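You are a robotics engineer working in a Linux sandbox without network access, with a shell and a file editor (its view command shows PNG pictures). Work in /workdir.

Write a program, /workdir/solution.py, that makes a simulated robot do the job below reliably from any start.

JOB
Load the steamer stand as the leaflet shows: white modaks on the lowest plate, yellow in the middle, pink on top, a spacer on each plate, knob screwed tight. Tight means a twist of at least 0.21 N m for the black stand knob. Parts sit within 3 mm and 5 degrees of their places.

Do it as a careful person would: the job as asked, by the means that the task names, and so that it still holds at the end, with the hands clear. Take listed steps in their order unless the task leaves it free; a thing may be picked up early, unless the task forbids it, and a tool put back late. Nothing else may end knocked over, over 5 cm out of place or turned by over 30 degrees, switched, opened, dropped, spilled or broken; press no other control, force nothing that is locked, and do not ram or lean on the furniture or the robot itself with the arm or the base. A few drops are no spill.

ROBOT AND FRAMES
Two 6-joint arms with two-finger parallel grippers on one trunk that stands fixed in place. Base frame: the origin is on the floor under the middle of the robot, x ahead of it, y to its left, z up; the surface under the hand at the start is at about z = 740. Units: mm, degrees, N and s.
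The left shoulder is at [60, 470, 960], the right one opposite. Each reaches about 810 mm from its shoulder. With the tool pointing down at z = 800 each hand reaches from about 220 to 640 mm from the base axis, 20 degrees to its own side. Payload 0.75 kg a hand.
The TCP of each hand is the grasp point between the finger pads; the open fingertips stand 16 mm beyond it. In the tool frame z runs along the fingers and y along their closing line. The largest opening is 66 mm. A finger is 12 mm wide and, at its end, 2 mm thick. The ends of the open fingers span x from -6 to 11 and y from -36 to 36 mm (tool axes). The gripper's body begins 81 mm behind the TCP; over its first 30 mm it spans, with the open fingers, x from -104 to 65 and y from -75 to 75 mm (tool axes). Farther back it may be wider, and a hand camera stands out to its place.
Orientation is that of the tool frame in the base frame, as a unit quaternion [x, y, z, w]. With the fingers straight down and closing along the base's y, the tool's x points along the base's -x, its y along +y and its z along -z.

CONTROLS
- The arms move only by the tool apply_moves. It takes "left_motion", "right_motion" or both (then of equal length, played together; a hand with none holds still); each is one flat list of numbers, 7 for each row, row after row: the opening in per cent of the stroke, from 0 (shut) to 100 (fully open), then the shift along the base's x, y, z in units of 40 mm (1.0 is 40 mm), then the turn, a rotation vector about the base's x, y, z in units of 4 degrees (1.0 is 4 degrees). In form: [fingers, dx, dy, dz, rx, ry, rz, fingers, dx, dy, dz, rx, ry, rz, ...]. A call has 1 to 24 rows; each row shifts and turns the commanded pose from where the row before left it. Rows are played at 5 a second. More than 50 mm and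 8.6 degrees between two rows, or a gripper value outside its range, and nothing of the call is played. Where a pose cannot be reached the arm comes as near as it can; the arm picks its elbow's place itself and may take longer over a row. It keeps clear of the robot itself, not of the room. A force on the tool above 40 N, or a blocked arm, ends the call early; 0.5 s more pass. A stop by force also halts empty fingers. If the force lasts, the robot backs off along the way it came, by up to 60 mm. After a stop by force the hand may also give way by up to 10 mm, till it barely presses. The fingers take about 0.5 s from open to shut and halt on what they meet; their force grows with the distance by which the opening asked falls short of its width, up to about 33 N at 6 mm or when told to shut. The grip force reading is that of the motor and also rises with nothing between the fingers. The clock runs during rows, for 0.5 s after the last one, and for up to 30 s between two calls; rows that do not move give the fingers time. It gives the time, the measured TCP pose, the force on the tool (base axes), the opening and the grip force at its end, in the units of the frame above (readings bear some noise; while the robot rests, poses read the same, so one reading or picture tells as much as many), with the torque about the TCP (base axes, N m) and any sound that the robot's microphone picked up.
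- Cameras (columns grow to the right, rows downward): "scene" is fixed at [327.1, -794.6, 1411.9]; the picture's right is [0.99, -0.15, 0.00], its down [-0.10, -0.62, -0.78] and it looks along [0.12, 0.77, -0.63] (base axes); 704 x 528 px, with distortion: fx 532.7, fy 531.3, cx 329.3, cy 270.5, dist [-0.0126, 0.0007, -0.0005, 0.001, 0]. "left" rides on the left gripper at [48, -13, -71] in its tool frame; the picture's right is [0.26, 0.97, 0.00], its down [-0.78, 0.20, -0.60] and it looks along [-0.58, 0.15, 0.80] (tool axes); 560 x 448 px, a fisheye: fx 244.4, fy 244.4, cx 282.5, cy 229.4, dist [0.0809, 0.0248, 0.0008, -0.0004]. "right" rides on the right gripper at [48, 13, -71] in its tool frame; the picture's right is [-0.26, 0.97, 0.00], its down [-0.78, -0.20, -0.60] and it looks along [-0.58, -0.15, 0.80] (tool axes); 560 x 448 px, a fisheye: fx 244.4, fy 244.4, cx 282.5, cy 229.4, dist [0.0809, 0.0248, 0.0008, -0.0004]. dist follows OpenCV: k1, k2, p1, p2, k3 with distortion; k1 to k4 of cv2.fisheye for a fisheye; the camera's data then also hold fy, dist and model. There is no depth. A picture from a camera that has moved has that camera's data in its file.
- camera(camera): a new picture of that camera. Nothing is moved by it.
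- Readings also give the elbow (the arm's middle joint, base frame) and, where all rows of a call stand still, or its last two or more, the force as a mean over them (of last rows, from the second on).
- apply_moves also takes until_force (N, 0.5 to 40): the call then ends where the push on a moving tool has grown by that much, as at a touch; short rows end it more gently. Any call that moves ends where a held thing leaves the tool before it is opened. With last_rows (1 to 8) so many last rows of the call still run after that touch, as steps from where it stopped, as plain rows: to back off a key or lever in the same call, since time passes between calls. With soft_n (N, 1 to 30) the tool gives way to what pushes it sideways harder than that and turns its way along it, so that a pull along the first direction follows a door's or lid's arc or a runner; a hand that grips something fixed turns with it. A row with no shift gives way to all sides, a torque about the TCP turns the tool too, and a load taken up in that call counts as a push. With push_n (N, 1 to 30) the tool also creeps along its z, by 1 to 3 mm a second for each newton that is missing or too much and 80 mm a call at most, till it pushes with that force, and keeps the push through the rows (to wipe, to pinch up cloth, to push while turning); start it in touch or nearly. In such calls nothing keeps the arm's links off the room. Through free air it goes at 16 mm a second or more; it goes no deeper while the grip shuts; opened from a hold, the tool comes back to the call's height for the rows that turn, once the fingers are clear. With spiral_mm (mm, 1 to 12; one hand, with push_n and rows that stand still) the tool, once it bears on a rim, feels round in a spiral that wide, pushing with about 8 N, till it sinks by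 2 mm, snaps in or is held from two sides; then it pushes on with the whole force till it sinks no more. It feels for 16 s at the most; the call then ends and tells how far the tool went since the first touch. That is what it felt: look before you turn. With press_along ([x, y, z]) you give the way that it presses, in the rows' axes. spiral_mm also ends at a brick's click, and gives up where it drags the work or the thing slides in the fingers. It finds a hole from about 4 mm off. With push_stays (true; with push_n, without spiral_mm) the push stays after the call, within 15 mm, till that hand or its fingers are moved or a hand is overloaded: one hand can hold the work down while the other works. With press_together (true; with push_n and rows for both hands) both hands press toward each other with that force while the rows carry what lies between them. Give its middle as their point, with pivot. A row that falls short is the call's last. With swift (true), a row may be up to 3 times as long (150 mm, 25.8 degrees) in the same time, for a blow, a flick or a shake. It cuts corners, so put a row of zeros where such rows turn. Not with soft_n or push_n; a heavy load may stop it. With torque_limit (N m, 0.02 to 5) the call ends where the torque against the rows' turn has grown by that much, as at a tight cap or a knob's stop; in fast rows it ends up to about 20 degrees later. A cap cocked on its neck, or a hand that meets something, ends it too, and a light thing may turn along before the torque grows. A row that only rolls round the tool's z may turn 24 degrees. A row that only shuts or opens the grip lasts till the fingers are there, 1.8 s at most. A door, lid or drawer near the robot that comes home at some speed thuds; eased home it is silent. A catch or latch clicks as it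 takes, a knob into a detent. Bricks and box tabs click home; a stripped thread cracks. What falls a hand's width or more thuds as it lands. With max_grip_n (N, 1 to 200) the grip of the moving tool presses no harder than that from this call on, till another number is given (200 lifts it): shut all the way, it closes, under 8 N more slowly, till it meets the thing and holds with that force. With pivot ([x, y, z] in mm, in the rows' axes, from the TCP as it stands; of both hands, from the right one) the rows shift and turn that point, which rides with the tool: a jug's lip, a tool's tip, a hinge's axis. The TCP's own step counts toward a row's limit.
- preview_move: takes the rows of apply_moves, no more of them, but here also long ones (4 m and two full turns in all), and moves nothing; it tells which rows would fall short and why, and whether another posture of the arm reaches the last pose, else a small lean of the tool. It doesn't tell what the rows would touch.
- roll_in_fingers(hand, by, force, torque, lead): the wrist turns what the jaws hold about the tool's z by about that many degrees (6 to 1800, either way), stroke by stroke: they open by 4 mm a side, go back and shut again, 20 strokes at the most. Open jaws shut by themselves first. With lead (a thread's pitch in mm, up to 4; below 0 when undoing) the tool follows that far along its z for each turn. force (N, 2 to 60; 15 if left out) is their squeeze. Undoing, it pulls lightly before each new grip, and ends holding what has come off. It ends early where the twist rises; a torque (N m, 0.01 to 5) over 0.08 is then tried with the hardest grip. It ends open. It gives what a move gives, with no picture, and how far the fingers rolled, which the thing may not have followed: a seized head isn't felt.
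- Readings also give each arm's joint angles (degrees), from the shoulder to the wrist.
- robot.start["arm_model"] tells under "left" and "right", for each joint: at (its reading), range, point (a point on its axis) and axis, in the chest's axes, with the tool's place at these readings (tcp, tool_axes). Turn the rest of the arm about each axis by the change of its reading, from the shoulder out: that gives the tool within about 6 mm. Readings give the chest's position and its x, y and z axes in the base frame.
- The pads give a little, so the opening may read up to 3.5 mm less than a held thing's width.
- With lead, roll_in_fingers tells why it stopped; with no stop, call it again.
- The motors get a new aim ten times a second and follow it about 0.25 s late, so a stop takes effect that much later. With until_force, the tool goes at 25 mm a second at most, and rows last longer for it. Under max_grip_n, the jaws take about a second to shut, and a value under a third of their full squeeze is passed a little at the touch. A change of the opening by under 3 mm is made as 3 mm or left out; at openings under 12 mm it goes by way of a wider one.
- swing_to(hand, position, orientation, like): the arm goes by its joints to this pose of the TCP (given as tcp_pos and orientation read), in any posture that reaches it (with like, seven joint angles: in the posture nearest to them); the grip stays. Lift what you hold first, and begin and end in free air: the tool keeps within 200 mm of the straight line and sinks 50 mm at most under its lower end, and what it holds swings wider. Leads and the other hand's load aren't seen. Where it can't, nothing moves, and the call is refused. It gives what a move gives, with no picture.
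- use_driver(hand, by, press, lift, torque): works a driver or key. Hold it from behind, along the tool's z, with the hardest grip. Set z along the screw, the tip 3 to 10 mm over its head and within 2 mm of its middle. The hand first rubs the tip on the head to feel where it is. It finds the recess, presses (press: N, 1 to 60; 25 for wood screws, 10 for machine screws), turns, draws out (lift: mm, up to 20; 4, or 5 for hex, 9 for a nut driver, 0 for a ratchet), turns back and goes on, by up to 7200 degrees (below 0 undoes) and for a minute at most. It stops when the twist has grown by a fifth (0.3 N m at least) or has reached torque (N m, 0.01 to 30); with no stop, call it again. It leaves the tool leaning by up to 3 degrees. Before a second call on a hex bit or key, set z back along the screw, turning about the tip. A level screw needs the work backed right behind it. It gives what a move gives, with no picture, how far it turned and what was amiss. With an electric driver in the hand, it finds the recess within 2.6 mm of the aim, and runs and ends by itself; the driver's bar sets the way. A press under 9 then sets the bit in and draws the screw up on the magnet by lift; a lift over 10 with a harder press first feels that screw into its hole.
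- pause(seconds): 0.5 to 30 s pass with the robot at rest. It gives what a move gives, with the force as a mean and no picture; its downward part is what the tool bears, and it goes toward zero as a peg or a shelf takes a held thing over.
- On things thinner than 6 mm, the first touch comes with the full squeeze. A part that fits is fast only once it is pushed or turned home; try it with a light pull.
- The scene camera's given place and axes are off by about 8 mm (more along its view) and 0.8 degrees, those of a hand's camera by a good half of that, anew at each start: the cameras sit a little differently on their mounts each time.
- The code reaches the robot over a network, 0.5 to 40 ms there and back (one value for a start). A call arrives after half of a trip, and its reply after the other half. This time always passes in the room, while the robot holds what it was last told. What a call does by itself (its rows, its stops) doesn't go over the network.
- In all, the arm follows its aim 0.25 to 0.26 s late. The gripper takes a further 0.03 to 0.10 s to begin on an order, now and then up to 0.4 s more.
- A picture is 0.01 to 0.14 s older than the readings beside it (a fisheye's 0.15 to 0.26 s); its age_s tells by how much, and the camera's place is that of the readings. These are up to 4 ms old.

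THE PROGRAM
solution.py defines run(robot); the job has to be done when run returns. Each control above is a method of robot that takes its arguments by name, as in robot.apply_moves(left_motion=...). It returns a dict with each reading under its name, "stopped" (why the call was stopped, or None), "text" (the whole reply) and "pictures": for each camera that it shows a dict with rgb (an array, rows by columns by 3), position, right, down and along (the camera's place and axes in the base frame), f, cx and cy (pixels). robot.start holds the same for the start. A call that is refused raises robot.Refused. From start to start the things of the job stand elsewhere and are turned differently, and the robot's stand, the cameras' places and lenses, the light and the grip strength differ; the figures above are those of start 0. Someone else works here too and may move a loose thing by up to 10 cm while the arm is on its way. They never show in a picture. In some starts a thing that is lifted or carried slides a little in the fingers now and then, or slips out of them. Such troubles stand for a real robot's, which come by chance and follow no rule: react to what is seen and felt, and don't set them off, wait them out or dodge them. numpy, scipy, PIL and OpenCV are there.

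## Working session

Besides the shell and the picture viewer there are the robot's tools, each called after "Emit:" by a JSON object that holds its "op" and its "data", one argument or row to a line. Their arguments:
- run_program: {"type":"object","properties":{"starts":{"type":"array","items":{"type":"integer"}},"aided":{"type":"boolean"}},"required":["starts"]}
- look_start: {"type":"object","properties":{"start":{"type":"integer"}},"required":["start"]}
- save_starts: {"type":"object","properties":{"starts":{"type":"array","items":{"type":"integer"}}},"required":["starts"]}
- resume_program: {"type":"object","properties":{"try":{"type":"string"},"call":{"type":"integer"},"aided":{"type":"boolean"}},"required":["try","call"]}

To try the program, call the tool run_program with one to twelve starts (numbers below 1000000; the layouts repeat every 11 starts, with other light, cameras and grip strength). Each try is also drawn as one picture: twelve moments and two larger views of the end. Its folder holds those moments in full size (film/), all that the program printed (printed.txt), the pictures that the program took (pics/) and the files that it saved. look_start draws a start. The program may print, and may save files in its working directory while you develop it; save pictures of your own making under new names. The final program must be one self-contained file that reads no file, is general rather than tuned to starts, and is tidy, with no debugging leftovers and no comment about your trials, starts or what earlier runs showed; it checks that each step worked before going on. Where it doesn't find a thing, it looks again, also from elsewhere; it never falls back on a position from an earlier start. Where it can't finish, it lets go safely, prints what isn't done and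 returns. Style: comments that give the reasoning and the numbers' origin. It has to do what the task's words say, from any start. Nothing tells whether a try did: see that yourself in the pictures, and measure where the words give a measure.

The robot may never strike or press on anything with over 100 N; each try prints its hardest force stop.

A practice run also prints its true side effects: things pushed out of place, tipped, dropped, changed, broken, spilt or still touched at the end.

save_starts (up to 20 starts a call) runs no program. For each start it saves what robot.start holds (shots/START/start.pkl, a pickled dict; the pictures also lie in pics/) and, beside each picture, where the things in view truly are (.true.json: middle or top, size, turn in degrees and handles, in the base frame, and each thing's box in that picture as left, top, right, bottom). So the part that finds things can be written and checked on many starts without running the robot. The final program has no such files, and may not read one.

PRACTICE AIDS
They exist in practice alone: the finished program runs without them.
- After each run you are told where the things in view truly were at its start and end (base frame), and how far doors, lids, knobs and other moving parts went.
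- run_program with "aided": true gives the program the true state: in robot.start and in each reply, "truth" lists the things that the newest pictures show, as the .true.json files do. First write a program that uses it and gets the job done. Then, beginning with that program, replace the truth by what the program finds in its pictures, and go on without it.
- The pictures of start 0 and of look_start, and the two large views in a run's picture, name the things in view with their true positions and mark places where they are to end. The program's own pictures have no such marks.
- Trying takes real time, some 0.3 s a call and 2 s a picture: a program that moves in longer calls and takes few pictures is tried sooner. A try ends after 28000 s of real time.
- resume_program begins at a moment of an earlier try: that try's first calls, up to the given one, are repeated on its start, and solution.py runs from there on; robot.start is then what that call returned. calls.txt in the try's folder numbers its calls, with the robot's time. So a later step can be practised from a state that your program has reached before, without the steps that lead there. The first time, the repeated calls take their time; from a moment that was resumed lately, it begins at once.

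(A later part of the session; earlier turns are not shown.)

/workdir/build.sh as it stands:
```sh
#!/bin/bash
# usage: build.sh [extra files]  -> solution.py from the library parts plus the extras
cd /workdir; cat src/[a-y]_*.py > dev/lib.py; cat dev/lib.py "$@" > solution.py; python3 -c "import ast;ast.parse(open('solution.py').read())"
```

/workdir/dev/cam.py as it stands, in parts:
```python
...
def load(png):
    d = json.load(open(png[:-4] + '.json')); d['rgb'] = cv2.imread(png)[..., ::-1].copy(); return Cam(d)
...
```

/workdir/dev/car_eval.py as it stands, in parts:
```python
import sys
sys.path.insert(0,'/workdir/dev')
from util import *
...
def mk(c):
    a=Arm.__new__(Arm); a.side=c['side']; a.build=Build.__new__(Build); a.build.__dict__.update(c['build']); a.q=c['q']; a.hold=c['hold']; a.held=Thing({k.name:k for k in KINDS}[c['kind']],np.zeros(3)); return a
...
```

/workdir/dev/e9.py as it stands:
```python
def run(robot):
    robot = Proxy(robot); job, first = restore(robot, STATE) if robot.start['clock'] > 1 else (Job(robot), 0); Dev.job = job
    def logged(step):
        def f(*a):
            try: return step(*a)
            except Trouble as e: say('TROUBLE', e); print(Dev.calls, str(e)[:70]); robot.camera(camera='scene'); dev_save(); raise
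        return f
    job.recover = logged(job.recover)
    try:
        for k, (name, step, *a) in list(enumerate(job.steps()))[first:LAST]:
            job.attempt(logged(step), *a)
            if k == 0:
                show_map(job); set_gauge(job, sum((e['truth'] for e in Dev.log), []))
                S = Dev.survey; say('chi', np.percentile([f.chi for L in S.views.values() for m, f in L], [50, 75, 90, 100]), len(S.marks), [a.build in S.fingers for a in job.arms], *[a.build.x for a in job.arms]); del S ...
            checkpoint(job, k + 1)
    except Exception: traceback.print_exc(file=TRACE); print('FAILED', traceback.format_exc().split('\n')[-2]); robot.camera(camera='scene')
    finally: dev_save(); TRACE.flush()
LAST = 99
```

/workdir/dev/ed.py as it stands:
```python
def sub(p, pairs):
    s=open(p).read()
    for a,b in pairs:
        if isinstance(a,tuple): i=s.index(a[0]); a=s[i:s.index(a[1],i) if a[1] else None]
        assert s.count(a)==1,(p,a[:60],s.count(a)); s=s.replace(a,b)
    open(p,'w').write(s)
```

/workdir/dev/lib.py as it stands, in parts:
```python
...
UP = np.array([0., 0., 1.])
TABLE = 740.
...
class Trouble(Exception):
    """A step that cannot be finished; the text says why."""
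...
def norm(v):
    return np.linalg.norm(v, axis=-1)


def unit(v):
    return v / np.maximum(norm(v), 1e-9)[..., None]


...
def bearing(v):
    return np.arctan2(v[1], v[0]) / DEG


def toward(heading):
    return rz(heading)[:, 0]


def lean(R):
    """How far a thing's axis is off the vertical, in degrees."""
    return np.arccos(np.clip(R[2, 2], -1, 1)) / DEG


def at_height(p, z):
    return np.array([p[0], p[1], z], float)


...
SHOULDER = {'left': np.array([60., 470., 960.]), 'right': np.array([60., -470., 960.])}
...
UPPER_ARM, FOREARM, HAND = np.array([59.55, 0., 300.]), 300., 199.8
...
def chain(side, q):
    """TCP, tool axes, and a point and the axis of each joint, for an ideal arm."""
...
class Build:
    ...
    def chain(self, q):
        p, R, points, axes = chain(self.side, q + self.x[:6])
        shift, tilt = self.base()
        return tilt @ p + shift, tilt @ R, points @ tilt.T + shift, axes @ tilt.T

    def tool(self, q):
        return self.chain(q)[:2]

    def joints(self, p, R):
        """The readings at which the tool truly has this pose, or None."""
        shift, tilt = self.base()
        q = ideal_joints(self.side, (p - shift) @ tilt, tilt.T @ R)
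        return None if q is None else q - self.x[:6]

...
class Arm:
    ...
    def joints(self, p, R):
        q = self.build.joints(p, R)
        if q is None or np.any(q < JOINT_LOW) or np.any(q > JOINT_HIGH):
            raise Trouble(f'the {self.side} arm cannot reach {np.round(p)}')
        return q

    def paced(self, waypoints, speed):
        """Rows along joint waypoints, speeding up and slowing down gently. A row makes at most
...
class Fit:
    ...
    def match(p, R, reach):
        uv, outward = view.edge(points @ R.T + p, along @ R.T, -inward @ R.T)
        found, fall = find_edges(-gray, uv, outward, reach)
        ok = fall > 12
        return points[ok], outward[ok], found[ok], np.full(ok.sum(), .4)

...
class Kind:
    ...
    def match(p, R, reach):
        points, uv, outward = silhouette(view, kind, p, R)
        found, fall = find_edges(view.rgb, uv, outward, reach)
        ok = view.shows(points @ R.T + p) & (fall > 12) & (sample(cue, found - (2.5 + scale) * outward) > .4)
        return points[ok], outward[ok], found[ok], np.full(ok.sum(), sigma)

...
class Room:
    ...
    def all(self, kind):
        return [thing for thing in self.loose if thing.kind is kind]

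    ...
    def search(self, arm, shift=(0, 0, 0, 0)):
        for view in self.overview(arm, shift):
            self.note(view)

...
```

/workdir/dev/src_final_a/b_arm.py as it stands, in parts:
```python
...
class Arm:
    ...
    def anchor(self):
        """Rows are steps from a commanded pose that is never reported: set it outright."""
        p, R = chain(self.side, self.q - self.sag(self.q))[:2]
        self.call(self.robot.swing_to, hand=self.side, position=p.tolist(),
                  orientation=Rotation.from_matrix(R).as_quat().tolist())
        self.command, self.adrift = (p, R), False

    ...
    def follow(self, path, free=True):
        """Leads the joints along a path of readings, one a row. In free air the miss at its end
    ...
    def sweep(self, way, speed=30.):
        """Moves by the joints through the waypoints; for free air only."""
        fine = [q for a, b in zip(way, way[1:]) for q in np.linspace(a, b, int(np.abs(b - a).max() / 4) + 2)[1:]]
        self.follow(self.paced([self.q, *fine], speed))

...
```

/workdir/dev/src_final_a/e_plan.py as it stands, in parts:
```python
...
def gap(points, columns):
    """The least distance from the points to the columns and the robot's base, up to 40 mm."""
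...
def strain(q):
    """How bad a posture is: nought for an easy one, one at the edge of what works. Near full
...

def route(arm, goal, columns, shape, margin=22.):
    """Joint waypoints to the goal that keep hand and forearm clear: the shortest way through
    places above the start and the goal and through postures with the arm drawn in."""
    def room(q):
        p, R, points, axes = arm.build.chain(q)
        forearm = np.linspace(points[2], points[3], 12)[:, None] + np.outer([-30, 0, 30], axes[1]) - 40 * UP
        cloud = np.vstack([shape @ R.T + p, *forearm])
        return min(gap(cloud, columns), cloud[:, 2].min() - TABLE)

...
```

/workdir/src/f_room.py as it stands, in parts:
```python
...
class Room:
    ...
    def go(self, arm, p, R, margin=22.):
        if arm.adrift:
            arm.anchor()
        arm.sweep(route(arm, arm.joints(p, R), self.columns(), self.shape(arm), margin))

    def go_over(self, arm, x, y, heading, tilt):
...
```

```bash
cd /workdir && cp src/e_plan.py dev/e_plan_old.py && cat > /tmp/ed1.py <<'EOF'
import sys; sys.path.insert(0,'/workdir/dev')
from ed import sub
s=open('/workdir/src/e_plan.py').read()
i=s.index('def route(')
s=s[:i]+'''def leg(build, a, b, level):
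    """Postures from a to b with the joints turning evenly. That tilts the hand on the way; on a
    level leg the wrist makes up for it, and there is no such leg where the wrist cannot."""
    path = np.linspace(a, b, int(np.abs((b - a) / [1, 1, 1.5, 4, 3, 5]).max()) + 2)
    if level:
        for q, up in zip(path, unit(np.linspace(build.tool(a)[1][2], build.tool(b)[1][2], len(path)))):
            p, R = build.tool(q)
            righted = Rotation.align_vectors([UP], [R @ up])[0].as_matrix() @ R
            q[:] = build.joints(p + HAND * (righted - R)[:, 2], righted)
            if q[4] < min(a[4], b[4], 20) - 1 or strain(q) > max(strain(a), strain(b), 1) + .1:
                return None
        if np.abs(np.diff(path, axis=0)).max() > 20:
            return None
    return path


def route(arm, goal, columns, shape, margin, level):
    """Postures on the way to the goal that keep hand and forearm clear, or None: the shortest way
    through places above the start and the goal and through postures with the arm drawn in."""
    def room(q):
        p, R, points, axes = arm.build.chain(q)
        forearm = np.linspace(points[2], points[3], 12)[:, None] + np.outer([-30, 0, 30], axes[1]) - 40 * UP
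        cloud = np.vstack([shape @ R.T + p, *forearm])
        return min(gap(cloud, columns), cloud[:, 2].min() - TABLE)

    def lifted(q):
        """Postures above q and to its sides, drawn in toward the shoulder where the arm is too short."""
        p, R = arm.build.tool(q)
        inward = unit(at_height(SHOULDER[arm.side] - p, 0))
        for z, aside in itertools.product((830, 900, 985, 1030), (0, -45, 45)):
            for back in (0, 25, 50, 90) if z > p[2] + 20 else ():
                above = arm.build.joints(at_height(p, z) + back * inward + aside * np.cross(UP, inward), R)
                if strain(above) < 1.5 and np.abs(above - q).max() < 150:
                    yield above
                    break

    def clear(q):
        # Close to its ends the way may be as tight as they are.
        p = arm.build.tool(q)[0]
        return room(q) >= min(margin, *(least - 2 + norm(p - end) / 6 for end, least in ends))

    ends = [(arm.build.tool(q)[0], room(q)) for q in (arm.q, goal)]
    drawn_in = [np.r_[swing, bend, q[3:]] for q in (arm.q, goal) for bend in ((0, 90), (-25, 105))
                for swing in (arm.q[0], goal[0], 0) if not level]
    nodes = [goal, arm.q, *lifted(arm.q), *lifted(goal), *drawn_in]
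    length = norm((np.array(nodes)[:, None] - nodes) * [8, 8, 6, 2, 3, 1]) + 10
    queue, ways = [(0., 0., 1, 1)], {}
    while queue and 0 not in ways:
        _, so_far, before, node = heapq.heappop(queue)
        path = None if node in ways else leg(arm.build, nodes[before], nodes[node], level)
        if path is not None and all(map(clear, path[1:])):
            ways[node] = [*ways.get(before, ()), *path[1:]]
            for k, more in enumerate(length[node]):
                heapq.heappush(queue, (so_far + more + length[k, 0], so_far + more, node, k))
    return ways.get(0)
'''
open('/workdir/src/e_plan.py','w').write(s)
EOF
python3 /tmp/ed1.py && ./build.sh >/dev/null && python3 -c "import scipy; print(scipy.__version__)"; cat > dev/car_eval2.py <<'EOF'
import sys
sys.path.insert(0,'/workdir/dev')
from car_eval import *
def stats2(a,path):
    rows=a.paced([a.q,*path],30.)
    P=[a.build.tool(q) for q in rows]
    return len(rows),max(lean(R@a.hold[1]) for p,R in P),max(p[2] for p,R in P),min(q[4] for q in rows)
if __name__=='__main__':
    C=sum((pickle.load(open(f'/workdir/dev/car{x}.pkl','rb')) for x in 'AB'),[])
    res=[]
    for i,c in enumerate(C):
        a=mk(c); t=time.process_time(); way=None
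        for level,m in [(l,m) for l in (True,False) for m in np.arange(c['margin'],7,-7)]:
            way=route(a,c['goal'],c['columns'],c['shape'],m,level)
            if way: break
        if not way: print(c['tag'],c['kind'],'NO WAY'); continue
        res.append((c['kind'].split()[-1],(i,*c['tag']),c['why'],level,m,*stats2(a,way),time.process_time()-t))
    for k in 'plate','spacer','knob','modak':
        r=[x for x in res if x[0]==k]; A=np.array([x[3:] for x in r],float)
        print(k,len(r),'level',int(A[:,0].sum()),'margins',np.unique(A[:,1],return_counts=True)); 
        for j,nm in enumerate(['rows','lean','z','q5','cpu'],2): print('   ',nm,np.percentile(A[:,j],[0,10,50,75,90,97,100]))
        for x in sorted(r,key=lambda x:-x[6])[:5]: print('      ',x[1],x[2],np.array(x[3:]))
EOF
timeout 550 python3 dev/car_eval2.py
```

```text
1.16.1
plate 101 level 101 margins (array([15., 22.]), array([28, 73]))
    rows [ 6. 12. 26. 31. 33. 35. 37.]
    lean [0.   0.   0.02 0.09 0.53 0.57 0.9 ]
    z [ 811.02  811.21 1023.92 1029.23 1029.87 1030.   1030.67]
    q5 [19.09 19.71 23.93 28.82 32.91 34.17 66.37]
    cpu [0.01 0.02 0.07 0.11 0.17 0.19 0.2 ]
       (377, '045_start129', 4) put_on_rod [  1.    22.    19.     0.9  990.74  66.37   0.12]
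       (234, '048_start312', 1) put_on_rod [   1.     22.     32.      0.6  1026.44   20.41    0.13]
       (355, '044_start300', 4) put_on_rod [   1.     22.     32.      0.57 1027.65   19.78    0.12]
       (351, '044_start300', 1) put_on_rod [   1.     22.     32.      0.57 1027.65   19.78    0.13]
       (359, '044_start300', 7) put_on_rod [   1.     22.     32.      0.57 1027.65   19.78    0.13]
spacer 70 level 68 margins (array([22.]), array([70]))
    rows [16. 18. 25. 33. 37. 38. 38.]
    lean [ 0.    0.01  0.02  0.08  0.09  0.12 40.41]
    z [ 989.21 1026.96 1029.11 1029.81 1030.14 1030.36 1030.85]
    q5 [19.09 19.97 33.39 35.9  37.35 39.55 43.52]
    cpu [0.02 0.04 0.06 0.14 0.18 0.21 1.02]
       (148, '051_start319', 8) put_on_rod [   0.     22.     26.     40.41 1029.1    36.9     1.02]
       (51, '047_start308', 8) put_on_rod [   0.     22.     26.     38.   1029.81   31.97    1.  ]
       (215, '051_start325', 2) put_on_rod [   1.     22.     35.      0.12 1028.11   20.07    0.06]
       (274, '048_start314', 2) put_on_rod [   1.     22.     35.      0.12 1028.23   20.09    0.07]
       (319, '048_start316', 5) put_on_rod [   1.     22.     37.      0.11 1026.33   19.82    0.14]
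knob 20 level 19 margins (array([22.]), array([20]))
    rows [18.   19.9  23.5  32.25 37.1  38.86 40.  ]
    lean [ 0.01  0.01  0.02  0.06  0.09 13.44 31.13]
    z [1024.71 1028.23 1029.26 1029.94 1030.31 1030.64 1031.04]
    q5 [19.13 19.41 30.42 32.43 33.99 34.52 34.91]
    cpu [0.04 0.05 0.1  0.15 0.18 0.5  0.83]
       (153, '051_start319', 10) put_on_rod [   0.     22.     24.     31.13 1029.19   31.62    0.83]
       (37, '047_start307', 10) put_on_rod [   1.     22.     38.      0.09 1030.     20.23    0.16]
       (252, '048_start312', 10) put_on_rod [   1.     22.     37.      0.09 1029.36   19.22    0.12]
       (430, '046_start300', 10) put_on_rod [   1.     22.     32.      0.07 1030.3    19.43    0.15]
       (115, '047_start311', 10) put_on_rod [   1.     22.     32.      0.07 1030.31   19.5     0.14]
modak 240 level 240 margins (array([ 8., 15.]), array([  6, 234]))
    rows [12.   18.9  26.   31.   36.   45.66 58.  ]
    lean [0.   0.   0.   0.01 0.02 0.03 0.05]
    z [ 844.28  896.38  981.21  985.    985.   1014.5  1025.3 ]
    q5 [19.13 33.21 58.25 70.54 76.51 81.15 83.07]
    cpu [0.02 0.02 0.06 0.16 0.36 0.57 1.12]
       (334, '048_start317', 3) carry_modak [  1.    15.    30.     0.05 844.35  22.2    0.03]
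       (301, '048_start315', 6) carry_modak [  1.    15.    34.     0.05 908.82  24.83   0.06]
       (255, '048_start313', 3) carry_modak [  1.    15.    26.     0.04 844.28  33.65   0.02]
       (82, '047_start310', 3) carry_modak [  1.    15.    27.     0.04 898.27  20.2    0.03]
       (5, '047_start306', 3) carry_modak [  1.    15.    26.     0.04 899.2   19.13   0.04]
```

```bash
cd /workdir && cat > dev/slides2.py <<'EOF'
import glob,re,numpy as np
np.set_printoptions(precision=1,suppress=True,linewidth=200)
tot={}
for f in sorted(glob.glob('/workdir/runs/0[345]*/trace.txt')):
    holds=[];cur=None
    for l in open(f):
        m=re.match(r'\[(\d+) (\d+)s\] take (\w+) (.*?) \[',l)
        if m: cur=dict(kind=m[4].split()[-1],h=[],n=m[1]); holds.append(cur); continue
        if cur is not None and 'check_hold' in l:
            t=int(re.match(r'\[(\d+) (\d+)s',l)[2])
            m=re.search(r'hold \[(.*?)\]',l)
            cur['h'].append((t,np.array(m[1].split(),float) if m else None))
    for c in holds:
        H=[h for t,h in c['h']]
        if not H or H[0] is None: continue
        nom={'plate':(16.9,15.7),'spacer':(17.7,16.3),'knob':(17.7,16.3)}.get(c['kind'])
        if nom is None: continue
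        P=[np.array([nom[0],0,nom[1]])]+H
        d=[None if b is None or a is None else (b-a)@[.788,0,.616] for a,b in zip(P,P[1:])]
        tot[c['kind']]=tot.get(c['kind'],0)+1
        if any(x is None or x>2 for x in d): print(f.split('/')[-2],c['n'],c['kind'],[None if x is None else round(x,1) for x in d])
print(tot)
EOF
python3 dev/slides2.py
```

```text
030_start35 86 plate [np.float64(-0.2), np.float64(3.3), np.float64(-0.1), np.float64(0.1)]
031_start42 115 plate [np.float64(0.1), None]
034_start58 511 spacer [np.float64(-0.2), np.float64(2.1), np.float64(-0.0), np.float64(0.1)]
040_start129 269 plate [np.float64(-0.6), None]
041_start165 91 plate [np.float64(0.7), np.float64(3.2), np.float64(0.0), np.float64(0.0)]
046_start101 348 plate [np.float64(1.0), np.float64(2.9), np.float64(0.1), np.float64(0.0)]
046_start300 325 plate [np.float64(-0.1), np.float64(2.1), None]
047_start308 90 plate [np.float64(-0.1), np.float64(0.2), np.float64(0.0), np.float64(-0.1), np.float64(0.0), np.float64(0.1), np.float64(-0.1), np.float64(0.0), np.float64(-0.1), None]
048_start313 262 plate [np.float64(1.6), np.float64(5.3), np.float64(-0.0), np.float64(0.0)]
051_start321 92 plate [np.float64(0.3), None]
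051_start325 368 plate [np.float64(0.4), np.float64(4.0), np.float64(0.0), np.float64(0.0)]
{'plate': 197, 'spacer': 214, 'knob': 55}
```

```bash
cd /workdir && cat > dev/slides3.py <<'EOF'
import glob,re,pickle,numpy as np
np.set_printoptions(precision=1,suppress=True,linewidth=200)
rows=[]
for f in sorted(glob.glob('/workdir/runs/0[345]*/trace.txt')):
    try: M=pickle.load(open(f.replace('trace.txt','log.pkl'),'rb'))['moves']
    except Exception: continue
    holds=[];cur=None;grip=None
    for l in open(f):
        m=re.match(r'\[(\d+) (\d+)s\] take (\w+) (.*?) \[',l)
        if m: cur=dict(kind=m[4].split()[-1],h=[],n=m[1]); holds.append(cur); continue
        m=re.match(r'\[(\d+) (\d+)s\]\s+shut ([\d.]+) ([\d.]+)',l)
        if m and cur is not None and 'grip' not in cur: cur['grip']=float(m[4]); cur['w']=float(m[3])
        if cur is not None and 'check_hold' in l:
            t=int(re.match(r'\[(\d+) (\d+)s',l)[1])
            m=re.search(r'hold \[(.*?)\]',l); d=re.search(r' d \[(.*?)\]',l)
            cur['h'].append((t,np.array(m[1].split(),float) if m else None,np.array(d[1].split(),float) if d else None))
    for c in holds:
        if c['kind']!='plate' or len(c['h'])<2 or c['h'][0][1] is None: continue
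        (t0,a,_),(t1,b,d)=c['h'][:2]
        mv=[m for m in M if t0<m[0]<=t1 and 'sweep' in m[2]]
        if not mv: continue
        rows.append((f.split('/')[-2],c['n'],mv[0][6],99 if b is None else (b-a)@[.788,0,.616],c.get('grip'),c.get('w'),d))
for r in sorted(rows,key=lambda r:-r[3])[:22]: print(r[0],r[1],'rows',r[2],'slide %.1f'%r[3],'grip',r[4],r[5],r[6])
A=np.array([r[2:6] for r in rows],float); print(len(A),np.percentile(A[:,0],[10,50,75,90]),np.percentile(A[:,2],[10,50,90]),np.percentile(A[:,3],[10,50,90]))
for lo,hi in (0,20),(20,30),(30,36),(36,99): s=A[(A[:,0]>=lo)&(A[:,0]<hi)]; print(lo,hi,len(s),(s[:,1]>1.2).sum(),np.median(s[:,1]))
EOF
python3 dev/slides3.py
```

```text
031_start42 115 rows 17 slide 99.0 grip 24.0 20.6 None
040_start129 269 rows 23 slide 99.0 grip 33.1 20.5 None
051_start321 92 rows 40 slide 99.0 grip 23.9 21.4 None
048_start313 262 rows 30 slide 5.3 grip 23.2 20.7 [ 0.  -0.4 -5.4 -1.3  0.1 -1.3]
051_start325 368 rows 23 slide 4.0 grip 33.0 20.5 [ 0.   0.3 -4.  -1.1 -0.1 -4.3]
030_start35 86 rows 39 slide 3.3 grip 33.2 21.4 [-1.  -1.4 -3.3 -1.2  0.7  0.6]
041_start165 91 rows 39 slide 3.2 grip 32.9 21.2 [-1.4 -2.4 -3.1 -2.8  1.6 -1.7]
046_start101 348 rows 31 slide 2.9 grip 33.0 21.4 [-0.6 -0.8 -3.  -1.1  0.7  3.4]
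046_start300 325 rows 25 slide 2.1 grip 32.8 20.7 [ 0.7  0.1 -2.  -0.8 -1.5  1.4]
032_start47 102 rows 40 slide 1.3 grip 23.0 21.4 [-0.7 -1.1 -1.4 -1.4  0.7  0.7]
034_start58 303 rows 32 slide 0.4 grip 32.6 21.1 [ 0.   0.5 -0.4  0.  -0.1  4.9]
051_start318 412 rows 27 slide 0.4 grip 33.4 20.5 [-0.1  0.  -0.3 -0.   0.1 -0.1]
041_start165 430 rows 27 slide 0.3 grip 33.0 20.9 [-0.5 -0.  -0.3  0.   0.2 -1.7]
030_start33 601 rows 26 slide 0.3 grip 21.9 20.6 [-0.3  0.  -0.3  0.1  0.2  0. ]
034_start61 101 rows 29 slide 0.3 grip 19.6 21.4 [-0.   0.2 -0.2  0.1  0.  -0. ]
031_start43 417 rows 27 slide 0.3 grip 32.5 20.5 [-0.2  0.1 -0.3  0.1  0.2 -0. ]
041_start197 425 rows 27 slide 0.3 grip 30.6 20.6 [-0.2  0.1 -0.3  0.   0.1 -0. ]
047_start308 559 rows 26 slide 0.3 grip 31.6 20.7 [-0.3 -0.1 -0.3 -0.1  0.1 -0.4]
051_start325 168 rows 39 slide 0.3 grip 33.6 21.3 [ 0.  -0.4 -0.3 -0.6  0.   4.7]
047_start307 449 rows 27 slide 0.3 grip 32.7 20.5 [-0.1  0.1 -0.3  0.1  0.1 -0. ]
031_start44 84 rows 39 slide 0.3 grip 33.3 21.3 [-0.1  0.1 -0.3  0.1 -0.  -0. ]
047_start308 219 rows 39 slide 0.3 grip 31.1 21.4 [-0.1 -0.  -0.3  0.   0.  -0. ]
169 [19. 27. 34. 39.] [22.7 32.7 33.2] [20.5 20.9 21.4]
0 20 18 1 0.0
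20 30 85 3 0.0
30 36 25 2 0.15759999999999943
36 99 41 4 0.1748000000000008
```

```bash
cd /workdir && for r in 031_start42 040_start129 051_start321 046_start300; do echo == $r; grep -n -B4 -A12 "check_hold.*plate NO FIT" runs/$r/trace.txt | cut -c1-220 | head -24; done
```

```text
== 031_start42
36-[121 292s]    sight<take plate [466.9 124.3 740.1] lean 0.2 d [-0.1  1.1 -0.1  0.4  0.   0.6] holes 5 
37-[122 294s]    shut 20.6 24.0 q [-24.  45.  99. -95.  44. 125.]
38-[124 297s]    check_hold<take plate [465.5 128.4 785.8] lean 0.6 d [-0.1  2.2  0.7  0.2 -0.4  1.5] holes 6 hold [19.1  0.2 13.1] 
39-[125 302s] enter left  h-120 t52
40:[126 302s]    check_hold<enter plate NO FIT [314.1 -19.  963.7] 
41-[126 302s] TROUBLE the plate is not in the fingers as it should be
42-[127 302s] recover
43-[128 304s]    shut 20.6 24.0 q [-44.  29.  76. -60.  72.  85.]
44-[132 316s]    sink 7.3 [ 0.3 -0.3 -0.7] F [0.4, -0.6, 0.7]
45-[135 319s]    sight<set_down plate [466.6 118.8 739.9] lean 0.2 d [ 0.4 -3.6 -5.8  0.2 -0.4 -1.7] holes 18 
46-[137 326s] search left
47-[147 345s] thread plate 
48-[147 345s] bring_stand
49-[147 345s] locate_rod h-120 t52
50-[150 352s]    rod 0.88 at -39
51-[152 355s]    rod 0.61 at -21
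52-[154 358s]    rod 0.82 at -4
== 040_start129
136-[275 605s]    sight<take plate [315.8 320.7 739.3] lean 0.1 d [-0.2  0.2 -0.4  0.1 -0.   0. ] holes 14 
137-[276 608s]    shut 20.5 33.1 q [ -5.  32. 124. -46.  57. 152.]
138-[278 610s]    check_hold<take plate [316.1 320.5 786.9] lean 0.2 d [ 0.3  0.2  0.  -0.1  0.  -0.1] holes 16 hold [15.1  0.2 17. ] 
139-[280 617s] enter left  h-120 t44
140:[281 617s]    check_hold<enter plate NO FIT [310.4 -17.  961.8] 
141-[281 617s] TROUBLE the plate is not in the fingers as it should be
142-[282 617s] recover
143-[283 619s]    shut 20.5 33.5 q [-49.  28.  75. -43.  68.  83.]
144-[287 631s]    sink 7.6 [ 0.2 -0.1 -0.8] F [-0.9, 1.2, 10.2]
145-[290 635s]    sight<set_down plate [317.4 320.  739.4] lean 0.1 d [ 0.2 -0.1  0.1  1.1 -1.  -0.8] holes 16 
146-[293 642s] search left
147-[303 661s] thread plate 
148-[303 661s] locate_rod h-120 t44
149-[306 668s]    rod -0.09 at -45
150-[308 670s]    rod -0.04 at -25
151-[310 673s]    rod -0.02 at -5
152-[310 673s]  -> locate_rod [307.5 -17.1 740. ]
== 051_start321
23-[99 256s]    sight<take plate [460.9 169.5 739.8] lean 0.1 d [-0.4 -0.2  0.3  0.1  0.1 -0.1] holes 11 
24-[100 258s]    shut 21.4 23.9 q [ -52.   41.  109.  101.   43. -145.]
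25-[102 261s]    check_hold<take plate [460.5 169.7 786.2] lean 0.4 d [ 0.4  0.2  0.3 -0.3 -0.1 -0. ] holes 10 hold [17.8  0.2 15.1] 
26-[104 272s] enter left  h-120 t52
27:[105 272s]    check_hold<enter plate NO FIT [307.7 -24.7 964.6] 
28-[105 272s] TROUBLE the plate is not in the fingers as it should be
29-[106 272s] recover
30-[107 273s]    shut 21.2 24.3 q [-48.  29.  77. -53.  69.  89.]
31-[112 290s]    sink 7.9 [ 1.1 -0.7  0. ] F [-1.3, 1.9, 3.7]
32-[115 294s]    sight<set_down plate [462.6 167.4 738.8] lean 0.2 d [-1.3 -0.7 -1.  -0.6  1.   3.1] holes 18 
33-[117 300s] search left
34-[127 321s] thread plate 
35-[137 343s] bring_stand
36-[140 350s]    sight<bring_stand stand [308.5 -25.8 740. ] lean 0.3 d [ 0.3  0.8  0.  -0.2  0.1 -0.7] seen 1.00 share 0.92 fill 1.00 
37-[143 360s]    shut 7.7 24.1 q [-47.  48.  81. -63.  60. 113.]
38-[155 388s] locate_rod h-120 t52
39-[158 394s]    rod -0.65 at -41
== 046_start300
181-[349 751s]    settle True 10 [ 0.   0.2 -0.1 -0.5  0.2  0.2]
182-[350 753s]    sink 9.0 [ 1.1  0.5 -9.4] F [-2.8, 1.4, -2.2]
183-[351 758s]    sink 9.0 0.6 [-0.3 -0.3 -7. ] F [-0.6, 1.0, -1.4]
184-[352 762s]    sink 14.0 0.6 [  0.4  -0.4 -10.7] F [-0.1, 0.5, -1.1]
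185:[353 762s]    check_hold<enter plate NO FIT [312.  -19.5 916.6] | est-true [-0.4  2.2  3.6] tilt 4
186-[353 762s] TROUBLE the plate is not in the fingers as it should be
187-[354 762s] recover
188-[355 764s]    shut 20.5 33.3 q [-53.  21.  98. -61.  34.  78.]
189-[360 778s]    sink 7.6 [-0.3 -0.3 -3. ] F [-5.2, -0.3, 1.7]
190-[363 782s]    sight<set_down plate [628.5 385.7 740.2] lean 0.1 d [-0.5 -0.6 -0.1 -0.3  0.5 -4.1] holes 15 | est-true [-0.1  1.   0.2] tilt 0
191-[365 788s] search left
192-[375 808s] thread plate 
193-[375 808s] right_spacers
194-[378 816s]    inspect spacer [409.5 287.2 740.1] yaw -0 slant 21 seen 1.00 share 0.22 fill 0.55 free 0.70 | est-true [-4.6 -8.9] z 756.0 tilt 0 yaw -117.0
195-[378 816s]    inspect fallen spacer [413.3 282.7 740. ] yaw 104 slant 22 seen 1.00 share 0.23 fill 0.50 free 0.79 | est-true [ -0.8 -13.4] z 756.0 tilt 0 yaw -117.0
196-[380 819s]    inspect spacer [509.2 334.5 739.7] yaw 0 slant 17 seen 1.00 share 0.47 fill 0.82 free 0.98 | est-true [-1.3  0.8] z 756.0 tilt 0 yaw -164.0
197-[380 819s]    inspect fallen spacer [510.3 336.2 740. ] yaw 79 slant 16 seen 1.00 share 0.30 fill 0.57 free 0.98 | est-true [-0.2  2.6] z 756.0 tilt 0 yaw -164.0
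```

```bash
cd /workdir && grep -n "sweep\|route(" src/*.py dev/z_dev.py; cat > /tmp/t.py <<'EOF'
import sys
sys.path.insert(0,'/workdir/dev')
from car_eval import *
C=sum((pickle.load(open(f'/workdir/dev/car{x}.pkl','rb')) for x in 'AB'),[])
for i in 148,51,153:
    c=C[i]; a=mk(c); print(c['q'],c['goal'],a.build.tool(c['q'])[0],bearing(a.build.tool(c['q'])[1][:,2]),bearing(a.build.tool(c['goal'])[1][:,2]))
    way=route(a,c['goal'],c['columns'],c['shape'],22,False); print(np.array(way)[::12])
for i,c in enumerate(C):
    if 'modak' in c['kind']:
        a=mk(c)
        if not route(a,c['goal'],c['columns'],c['shape'],15,True):
            w=route(a,c['goal'],c['columns'],c['shape'],15,False)
            print(i,c['tag'],c['q'],c['goal'], w and (len(a.paced(w,30)),max(lean(a.build.tool(q)[1]@a.hold[1]) for q in w),max(a.build.tool(q)[0][2] for q in w)))
EOF
timeout 500 python3 /tmp/t.py
```

```text
src/b_arm.py:114:    def sweep(self, way, speed=30.):
src/e_plan.py:91:def route(arm, goal, columns, shape, margin, level):
src/f_room.py:60:        arm.sweep(route(arm, arm.joints(p, R), self.columns(), self.shape(arm), margin))
[ 10.33  31.28 114.9  -75.27  48.49 134.77] [-75.65  18.18  93.75  57.66  37.57 -82.18] [497.42 401.58 812.02] -64.99990672358531 -30.00000000000002
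[[ 10.33  31.28 114.9  -75.27  48.49 134.77]
 [ -1.67  28.75 111.33 -56.51  46.75 104.18]
 [-13.67  26.22 107.77 -37.76  45.    73.59]
 [-25.66  23.69 104.2  -19.01  43.26  43.  ]
 [-37.66  21.16 100.64  -0.26  41.52  12.41]
 [-49.65  18.63  97.07  18.49  39.78 -18.18]
 [-61.65  16.1   93.51  37.24  38.04 -48.77]
 [-73.08  16.57  92.63  54.27  37.27 -76.6 ]]
[ 10.37  31.4  114.71 -75.17  48.54 134.77] [-74.84  16.08  96.99  57.46  32.44 -78.93] [497.6  402.4  812.02] -64.99995697863307 -35.00000000000005
[[ 10.37  31.4  114.71 -75.17  48.54 134.77]
 [ -1.48  28.55 111.61 -56.78  46.05 104.97]
 [-13.34  25.7  108.52 -38.4   43.57  75.16]
 [-25.19  22.85 105.43 -20.02  41.08  45.36]
 [-37.04  20.   102.33  -1.64  38.6   15.56]
 [-48.89  17.16  99.24  16.75  36.11 -14.25]
 [-60.74  14.31  96.15  35.13  33.62 -44.05]
 [-72.18  14.51  95.74  53.14  32.24 -72.5 ]]
[ -1.75  30.6  116.39 -93.57  36.37 134.49] [-74.06  16.47  96.36  56.9   31.98 -77.99] [522.33 337.15 812.02] -55.00029052716535 -35.000000000000036
[[ -1.75  30.6  116.39 -93.57  36.37 134.49]
 [-13.59  27.42 112.28 -68.46  35.52  99.14]
 [-25.44  24.24 108.16 -43.35  34.67  63.8 ]
 [-37.29  21.06 104.05 -18.24  33.82  28.45]
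 [-49.14  17.88  99.93   6.87  32.96  -6.9 ]
 [-60.99  14.7   95.82  31.98  32.11 -42.25]
 [-72.3   15.43  95.52  53.97  31.88 -73.67]]
4 ('047_start306', 3) [ 29.28  28.22  98.67  -0.54  51.08 -12.57] [  66.66   32.33   84.59   -0.58   61.04 -113.15] (37, np.float64(36.87527160464047), np.float64(1099.1389321244192))
62 ('047_start309', 3) [  1.28  20.82 111.73  -0.62  46.29  36.76] [  65.41   33.36   83.11   -1.05   62.51 -108.89] (48, np.float64(26.476155763983957), np.float64(1080.7358880328538))
81 ('047_start310', 3) [25.95 28.61 97.95 -0.75 52.87  0.43] [  66.25   31.6    85.99   -0.9    61.85 -115.19] (40, np.float64(36.56870389645065), np.float64(1098.8114477136394))
159 ('051_start320', 3) [  1.29  20.52 112.07  -1.01  46.06  36.6 ] [  65.75   33.6    82.52   -0.86   62.77 -109.08] (48, np.float64(26.11721528923678), np.float64(1080.3693610392309))
277 ('048_start314', 3) [  6.04  27.4   99.91   2.12  52.29 -39.57] [  66.07   32.36   83.97    2.44   63.02 -117.67] (38, np.float64(37.073694933436755), np.float64(1097.996909173139))
296 ('048_start315', 3) [ 32.94  15.7  120.5   -2.11  46.12   2.18] [  66.24   34.53   80.45   -2.08   67.16 -108.43] (36, np.float64(24.978802963873274), np.float64(1076.6657050587123))
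```

```bash
cd /workdir && cat > /tmp/t.py <<'EOF'
import sys
sys.path.insert(0,'/workdir/dev')
from car_eval import *
C=sum((pickle.load(open(f'/workdir/dev/car{x}.pkl','rb')) for x in 'AB'),[])
for i in 4,62,81,159,277,296:
    c=C[i]; a=mk(c); p,R=a.build.tool(c['goal']); print(i,p,'tilt',180-lean(R),'x-axis',bearing(R[:,0]),gap(c['shape']@R.T+p,c['columns']))
    for z in 0,60,120,170:
        print('   ',z,[ (round(gap(c['shape']@R.T+p+z*UP+30*toward(h),c['columns'])),round(strain(a.build.joints(p+z*UP+30*toward(h),R)),1)) for h in range(60,420,45)])
    for m in 15,13,11,8:
        w=route(a,c['goal'],c['columns'],c['shape'],m,True)
        if w: print('  margin',m,np.array([a.build.tool(q)[0] for q in w[::8]]).round().tolist()); break
EOF
timeout 500 python3 /tmp/t.py | sed 's/np.float64//g'
```

```text
4 [260.55 -32.04 845.15] tilt 0.0 x-axis 1.2571949629406288e-15 10.690505563061603
    0 [(1, 0), (0, 0), (3, 0), (0, 0), (14, 0), (9, 0), (-1, 0), (-4, 0)]
    60 [(13, 0), (28, 0), (28, 0), (28, 0), (28, 0), (19, 0), (0, 0), (0, 0)]
    120 [(13, 0), (35, 0), (40, 0), (40, 0), (40, 0), (37, 0), (15, 0), (3, 0)]
    170 [(40, (0.1)), (40, (0.1)), (40, 0), (40, 0), (40, 0), (40, 0), (40, 0), (40, (0.0))]
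  margin 8 [[447.0, -261.0, 815.0], [431.0, -200.0, 853.0], [402.0, -143.0, 893.0], [360.0, -94.0, 936.0], [309.0, -55.0, 979.0], [266.0, -33.0, 910.0]]
62 [265.95 -31.66 844.49] tilt 8.537736562175269e-07 x-axis -6.00000000000002 11.602322923897756
    0 [(2, 0), (3, 0), (7, 0), (5, 0), (16, 0), (5, 0), (-2, 0), (-3, 0)]
    60 [(15, 0), (27, 0), (27, 0), (27, 0), (27, 0), (15, 0), (0, 0), (0, 0)]
    120 [(16, (0.0)), (37, 0), (40, 0), (40, 0), (40, 0), (34, 0), (13, 0), (2, 0)]
    170 [(40, (0.2)), (40, (0.1)), (40, 0), (40, 0), (40, 0), (40, 0), (40, 0), (40, (0.1))]
  margin 11 [[446.0, -462.0, 816.0], [460.0, -407.0, 833.0], [464.0, -348.0, 851.0], [458.0, -287.0, 871.0], [440.0, -228.0, 892.0], [413.0, -171.0, 914.0], [375.0, -119.0, 936.0], [328.0, -73.0, 959.0], [273.0, -36.0, 982.0], [266.0, -31.0, 910.0]]
81 [257.5  -38.55 844.7 ] tilt 0.0 x-axis -1.836671405987131e-14 9.977465624044749
    0 [(2, 0), (0, 0), (1, 0), (-2, 0), (12, 0), (9, 0), (0, 0), (-3, 0)]
    60 [(13, 0), (27, 0), (27, 0), (27, 0), (27, 0), (19, 0), (1, 0), (-2, 0)]
    120 [(13, 0), (36, 0), (40, 0), (40, 0), (40, 0), (36, 0), (13, 0), (2, 0)]
    170 [(40, (0.1)), (40, (0.0)), (40, 0), (40, 0), (40, 0), (40, 0), (40, 0), (40, (0.0))]
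  margin 8 [[456.0, -284.0, 815.0], [440.0, -222.0, 851.0], [411.0, -163.0, 889.0], [371.0, -112.0, 929.0], [320.0, -70.0, 969.0], [274.0, -43.0, 931.0], [258.0, -39.0, 845.0]]
159 [264.19 -29.66 845.04] tilt 0.0 x-axis -6.000000000000023 10.90386047250785
    0 [(2, 0), (2, 0), (7, 0), (4, 0), (14, 0), (6, 0), (-2, 0), (-1, 0)]
    60 [(16, 0), (28, 0), (28, 0), (28, 0), (28, 0), (16, 0), (1, 0), (0, 0)]
    120 [(17, (0.0)), (38, 0), (40, 0), (40, 0), (40, 0), (34, 0), (13, 0), (3, 0)]
    170 [(40, (0.2)), (40, (0.1)), (40, 0), (40, 0), (40, 0), (40, 0), (40, 0), (40, (0.1))]
  margin 8 [[443.0, -465.0, 815.0], [458.0, -409.0, 833.0], [463.0, -350.0, 852.0], [457.0, -289.0, 872.0], [440.0, -229.0, 892.0], [412.0, -171.0, 914.0], [374.0, -118.0, 936.0], [327.0, -72.0, 959.0], [272.0, -34.0, 982.0], [267.0, -25.0, 895.0]]
277 [258.   -31.89 844.83] tilt 0.0 x-axis 5.587560407430623e-15 10.901354032081525
    0 [(1, 0), (1, 0), (1, 0), (-2, 0), (12, 0), (9, 0), (-1, 0), (-3, 0)]
    60 [(13, 0), (27, 0), (27, 0), (27, 0), (27, 0), (19, 0), (1, 0), (0, 0)]
    120 [(13, 0), (35, 0), (40, 0), (40, 0), (40, 0), (37, 0), (15, 0), (2, 0)]
    170 [(40, (0.2)), (40, (0.1)), (40, 0), (40, 0), (40, 0), (40, 0), (40, 0), (40, (0.0))]
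  margin 8 [[489.0, -428.0, 815.0], [492.0, -366.0, 838.0], [484.0, -303.0, 861.0], [465.0, -241.0, 885.0], [436.0, -183.0, 910.0], [396.0, -129.0, 936.0], [348.0, -83.0, 962.0], [294.0, -47.0, 974.0], [258.0, -31.0, 889.0]]
296 [260.66 -22.01 844.82] tilt 0.0 x-axis -6.000000000000007 12.807989920131341
    0 [(-1, 0), (2, 0), (3, 0), (0, 0), (14, 0), (6, 0), (-2, 0), (-2, 0)]
    60 [(15, 0), (27, 0), (27, 0), (27, 0), (27, 0), (16, 0), (-1, 0), (1, 0)]
    120 [(15, (0.0)), (37, (0.0)), (40, 0), (40, 0), (40, 0), (36, 0), (15, 0), (3, 0)]
    170 [(40, (0.4)), (40, (0.2)), (40, (0.0)), (40, 0), (40, 0), (40, 0), (40, 0), (40, (0.2))]
  margin 13 [[352.0, -284.0, 816.0], [361.0, -221.0, 845.0], [354.0, -160.0, 879.0], [331.0, -102.0, 916.0], [295.0, -52.0, 955.0], [262.0, -19.0, 959.0], [261.0, -20.0, 857.0]]
```

```bash
cd /workdir && cat > /tmp/ed2.py <<'EOF'
import sys; sys.path.insert(0,'/workdir/dev')
from ed import sub
sub('/workdir/src/e_plan.py',[('''        """Postures above q and to its sides, drawn in toward the shoulder where the arm is too short."""''','''        """Postures above q and round about, drawn in toward the shoulder where the arm is too short."""'''),
('''        for z, aside in itertools.product((830, 900, 985, 1030), (0, -45, 45)):
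            for back in (0, 25, 50, 90) if z > p[2] + 20 else ():
                above = arm.build.joints(at_height(p, z) + back * inward + aside * np.cross(UP, inward), R)
''','''        aside = 45 * np.cross(UP, inward)
        for z, shift in itertools.product((830, 900, 985, 1030), (0, -aside, aside, 30 * inward)):
            for back in (0, 25, 50, 90) if z > p[2] + 20 else ():
                above = arm.build.joints(at_height(p, z) + shift + back * inward, R)
'''),
('min(a[4], b[4], 20) - 1','min(a[4], b[4], 16) - 1')])
sub('/workdir/src/f_room.py',[('''        if arm.adrift:
            arm.anchor()
        arm.sweep(route(arm, arm.joints(p, R), self.columns(), self.shape(arm), margin))
''','''        """Moves through free air, with less than the margin only if need be. A held part is
        carried level, unless that leaves less than 12 mm."""
        if arm.adrift:
            arm.anchor()
        goal, columns, shape = arm.joints(p, R), self.columns(), self.shape(arm)
        wishes = itertools.product([True, False] if arm.held else [False], np.arange(margin, 5, -7))
        for level, room in sorted(wishes, key=lambda wish: wish[1] < 12):
            way = route(arm, goal, columns, shape, room, level)
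            if way:
                return arm.follow(arm.paced(way, 30))
        raise Trouble(f'the {arm.side} arm finds no free way')
''')])
sub('/workdir/src/b_arm.py',[('''    def sweep(self, way, speed=30.):
        """Moves by the joints through the waypoints; for free air only."""
        fine = [q for a, b in zip(way, way[1:]) for q in np.linspace(a, b, int(np.abs(b - a).max() / 4) + 2)[1:]]
        self.follow(self.paced([self.q, *fine], speed))

''','')])
EOF
python3 /tmp/ed2.py && ./build.sh > /dev/null && timeout 550 python3 dev/car_eval2.py
```

```text
plate 101 level 101 margins (array([15., 22.]), array([28, 73]))
    rows [ 6. 12. 26. 30. 33. 34. 35.]
    lean [0.   0.   0.03 0.11 0.53 0.57 0.9 ]
    z [ 811.02  811.21 1023.64 1029.   1029.73 1029.91 1029.99]
    q5 [15.2  16.06 23.79 28.82 32.91 34.17 66.37]
    cpu [0.01 0.02 0.09 0.11 0.14 0.18 0.18]
       (377, '045_start129', 4) put_on_rod [   1.     22.     19.      0.9  1024.34   66.37    0.09]
       (234, '048_start312', 1) put_on_rod [  1.    22.    31.     0.6  988.01  16.06   0.13]
       (194, '051_start322', 1) put_on_rod [  1.    22.    32.     0.57 988.61  15.75   0.09]
       (355, '044_start300', 4) put_on_rod [  1.    22.    32.     0.57 988.61  15.7    0.09]
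       (351, '044_start300', 1) put_on_rod [  1.    22.    32.     0.57 988.61  15.7    0.09]
spacer 70 level 70 margins (array([22.]), array([70]))
    rows [16.  18.  24.5 32.  35.  37.  38. ]
    lean [0.   0.01 0.02 0.07 0.1  0.12 0.14]
    z [ 989.02 1026.43 1028.55 1029.35 1029.65 1029.97 1031.31]
    q5 [15.13 16.4  31.25 35.8  37.35 39.55 43.52]
    cpu [0.03 0.04 0.06 0.13 0.17 0.19 0.27]
       (215, '051_start325', 2) put_on_rod [   1.     22.     33.      0.14 1027.93   16.73    0.03]
       (274, '048_start314', 2) put_on_rod [   1.     22.     33.      0.14 1028.07   16.75    0.03]
       (319, '048_start316', 5) put_on_rod [   1.     22.     35.      0.13 1026.4    15.41    0.09]
       (175, '051_start321', 2) put_on_rod [   1.     22.     36.      0.11 1026.07   17.4     0.08]
       (363, '044_start52', 2) put_on_rod [   1.     22.     32.      0.11 1025.42   16.35    0.07]
knob 20 level 20 margins (array([22.]), array([20]))
    rows [18.   19.9  25.5  31.25 36.1  37.43 38.  ]
    lean [0.01 0.01 0.02 0.06 0.07 0.08 0.09]
    z [ 989.02 1026.31 1028.76 1029.34 1029.75 1030.34 1031.03]
    q5 [15.19 15.55 24.61 32.43 33.99 34.52 34.91]
    cpu [0.04 0.05 0.08 0.14 0.16 0.21 0.22]
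       (310, '048_start315', 10) put_on_rod [   1.     22.     38.      0.09 1026.49   15.19    0.09]
       (252, '048_start312', 10) put_on_rod [   1.     22.     36.      0.07 1027.06   18.87    0.13]
       (37, '047_start307', 10) put_on_rod [   1.     22.     37.      0.07 1026.64   17.32    0.14]
       (430, '046_start300', 10) put_on_rod [   1.     22.     31.      0.06 1027.88   15.46    0.14]
       (291, '048_start314', 10) put_on_rod [  1.    22.    28.     0.06 989.02  17.68   0.08]
modak 240 level 240 margins (array([15.]), array([240]))
    rows [12.   18.9  26.   31.   36.   45.66 58.  ]
    lean [0.   0.   0.   0.   0.03 0.03 0.06]
    z [ 844.06  896.1   948.04  984.26  985.01 1022.49 1029.05]
    q5 [15.68 33.21 58.32 70.54 76.51 81.15 83.07]
    cpu [0.02 0.02 0.05 0.17 0.37 0.55 0.81]
       (301, '048_start315', 6) carry_modak [  1.    15.    33.     0.06 896.36  17.35   0.03]
       (334, '048_start317', 3) carry_modak [  1.    15.    30.     0.05 844.35  22.2    0.03]
       (82, '047_start310', 3) carry_modak [  1.    15.    27.     0.04 898.39  17.1    0.03]
       (255, '048_start313', 3) carry_modak [  1.    15.    26.     0.04 844.28  33.65   0.02]
       (178, '051_start321', 3) carry_modak [  1.    15.    27.     0.04 898.49  17.65   0.05]
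```

```bash
cd /workdir && ./build.sh dev/z_dev.py dev/e9.py
```

```text
(no output)
```

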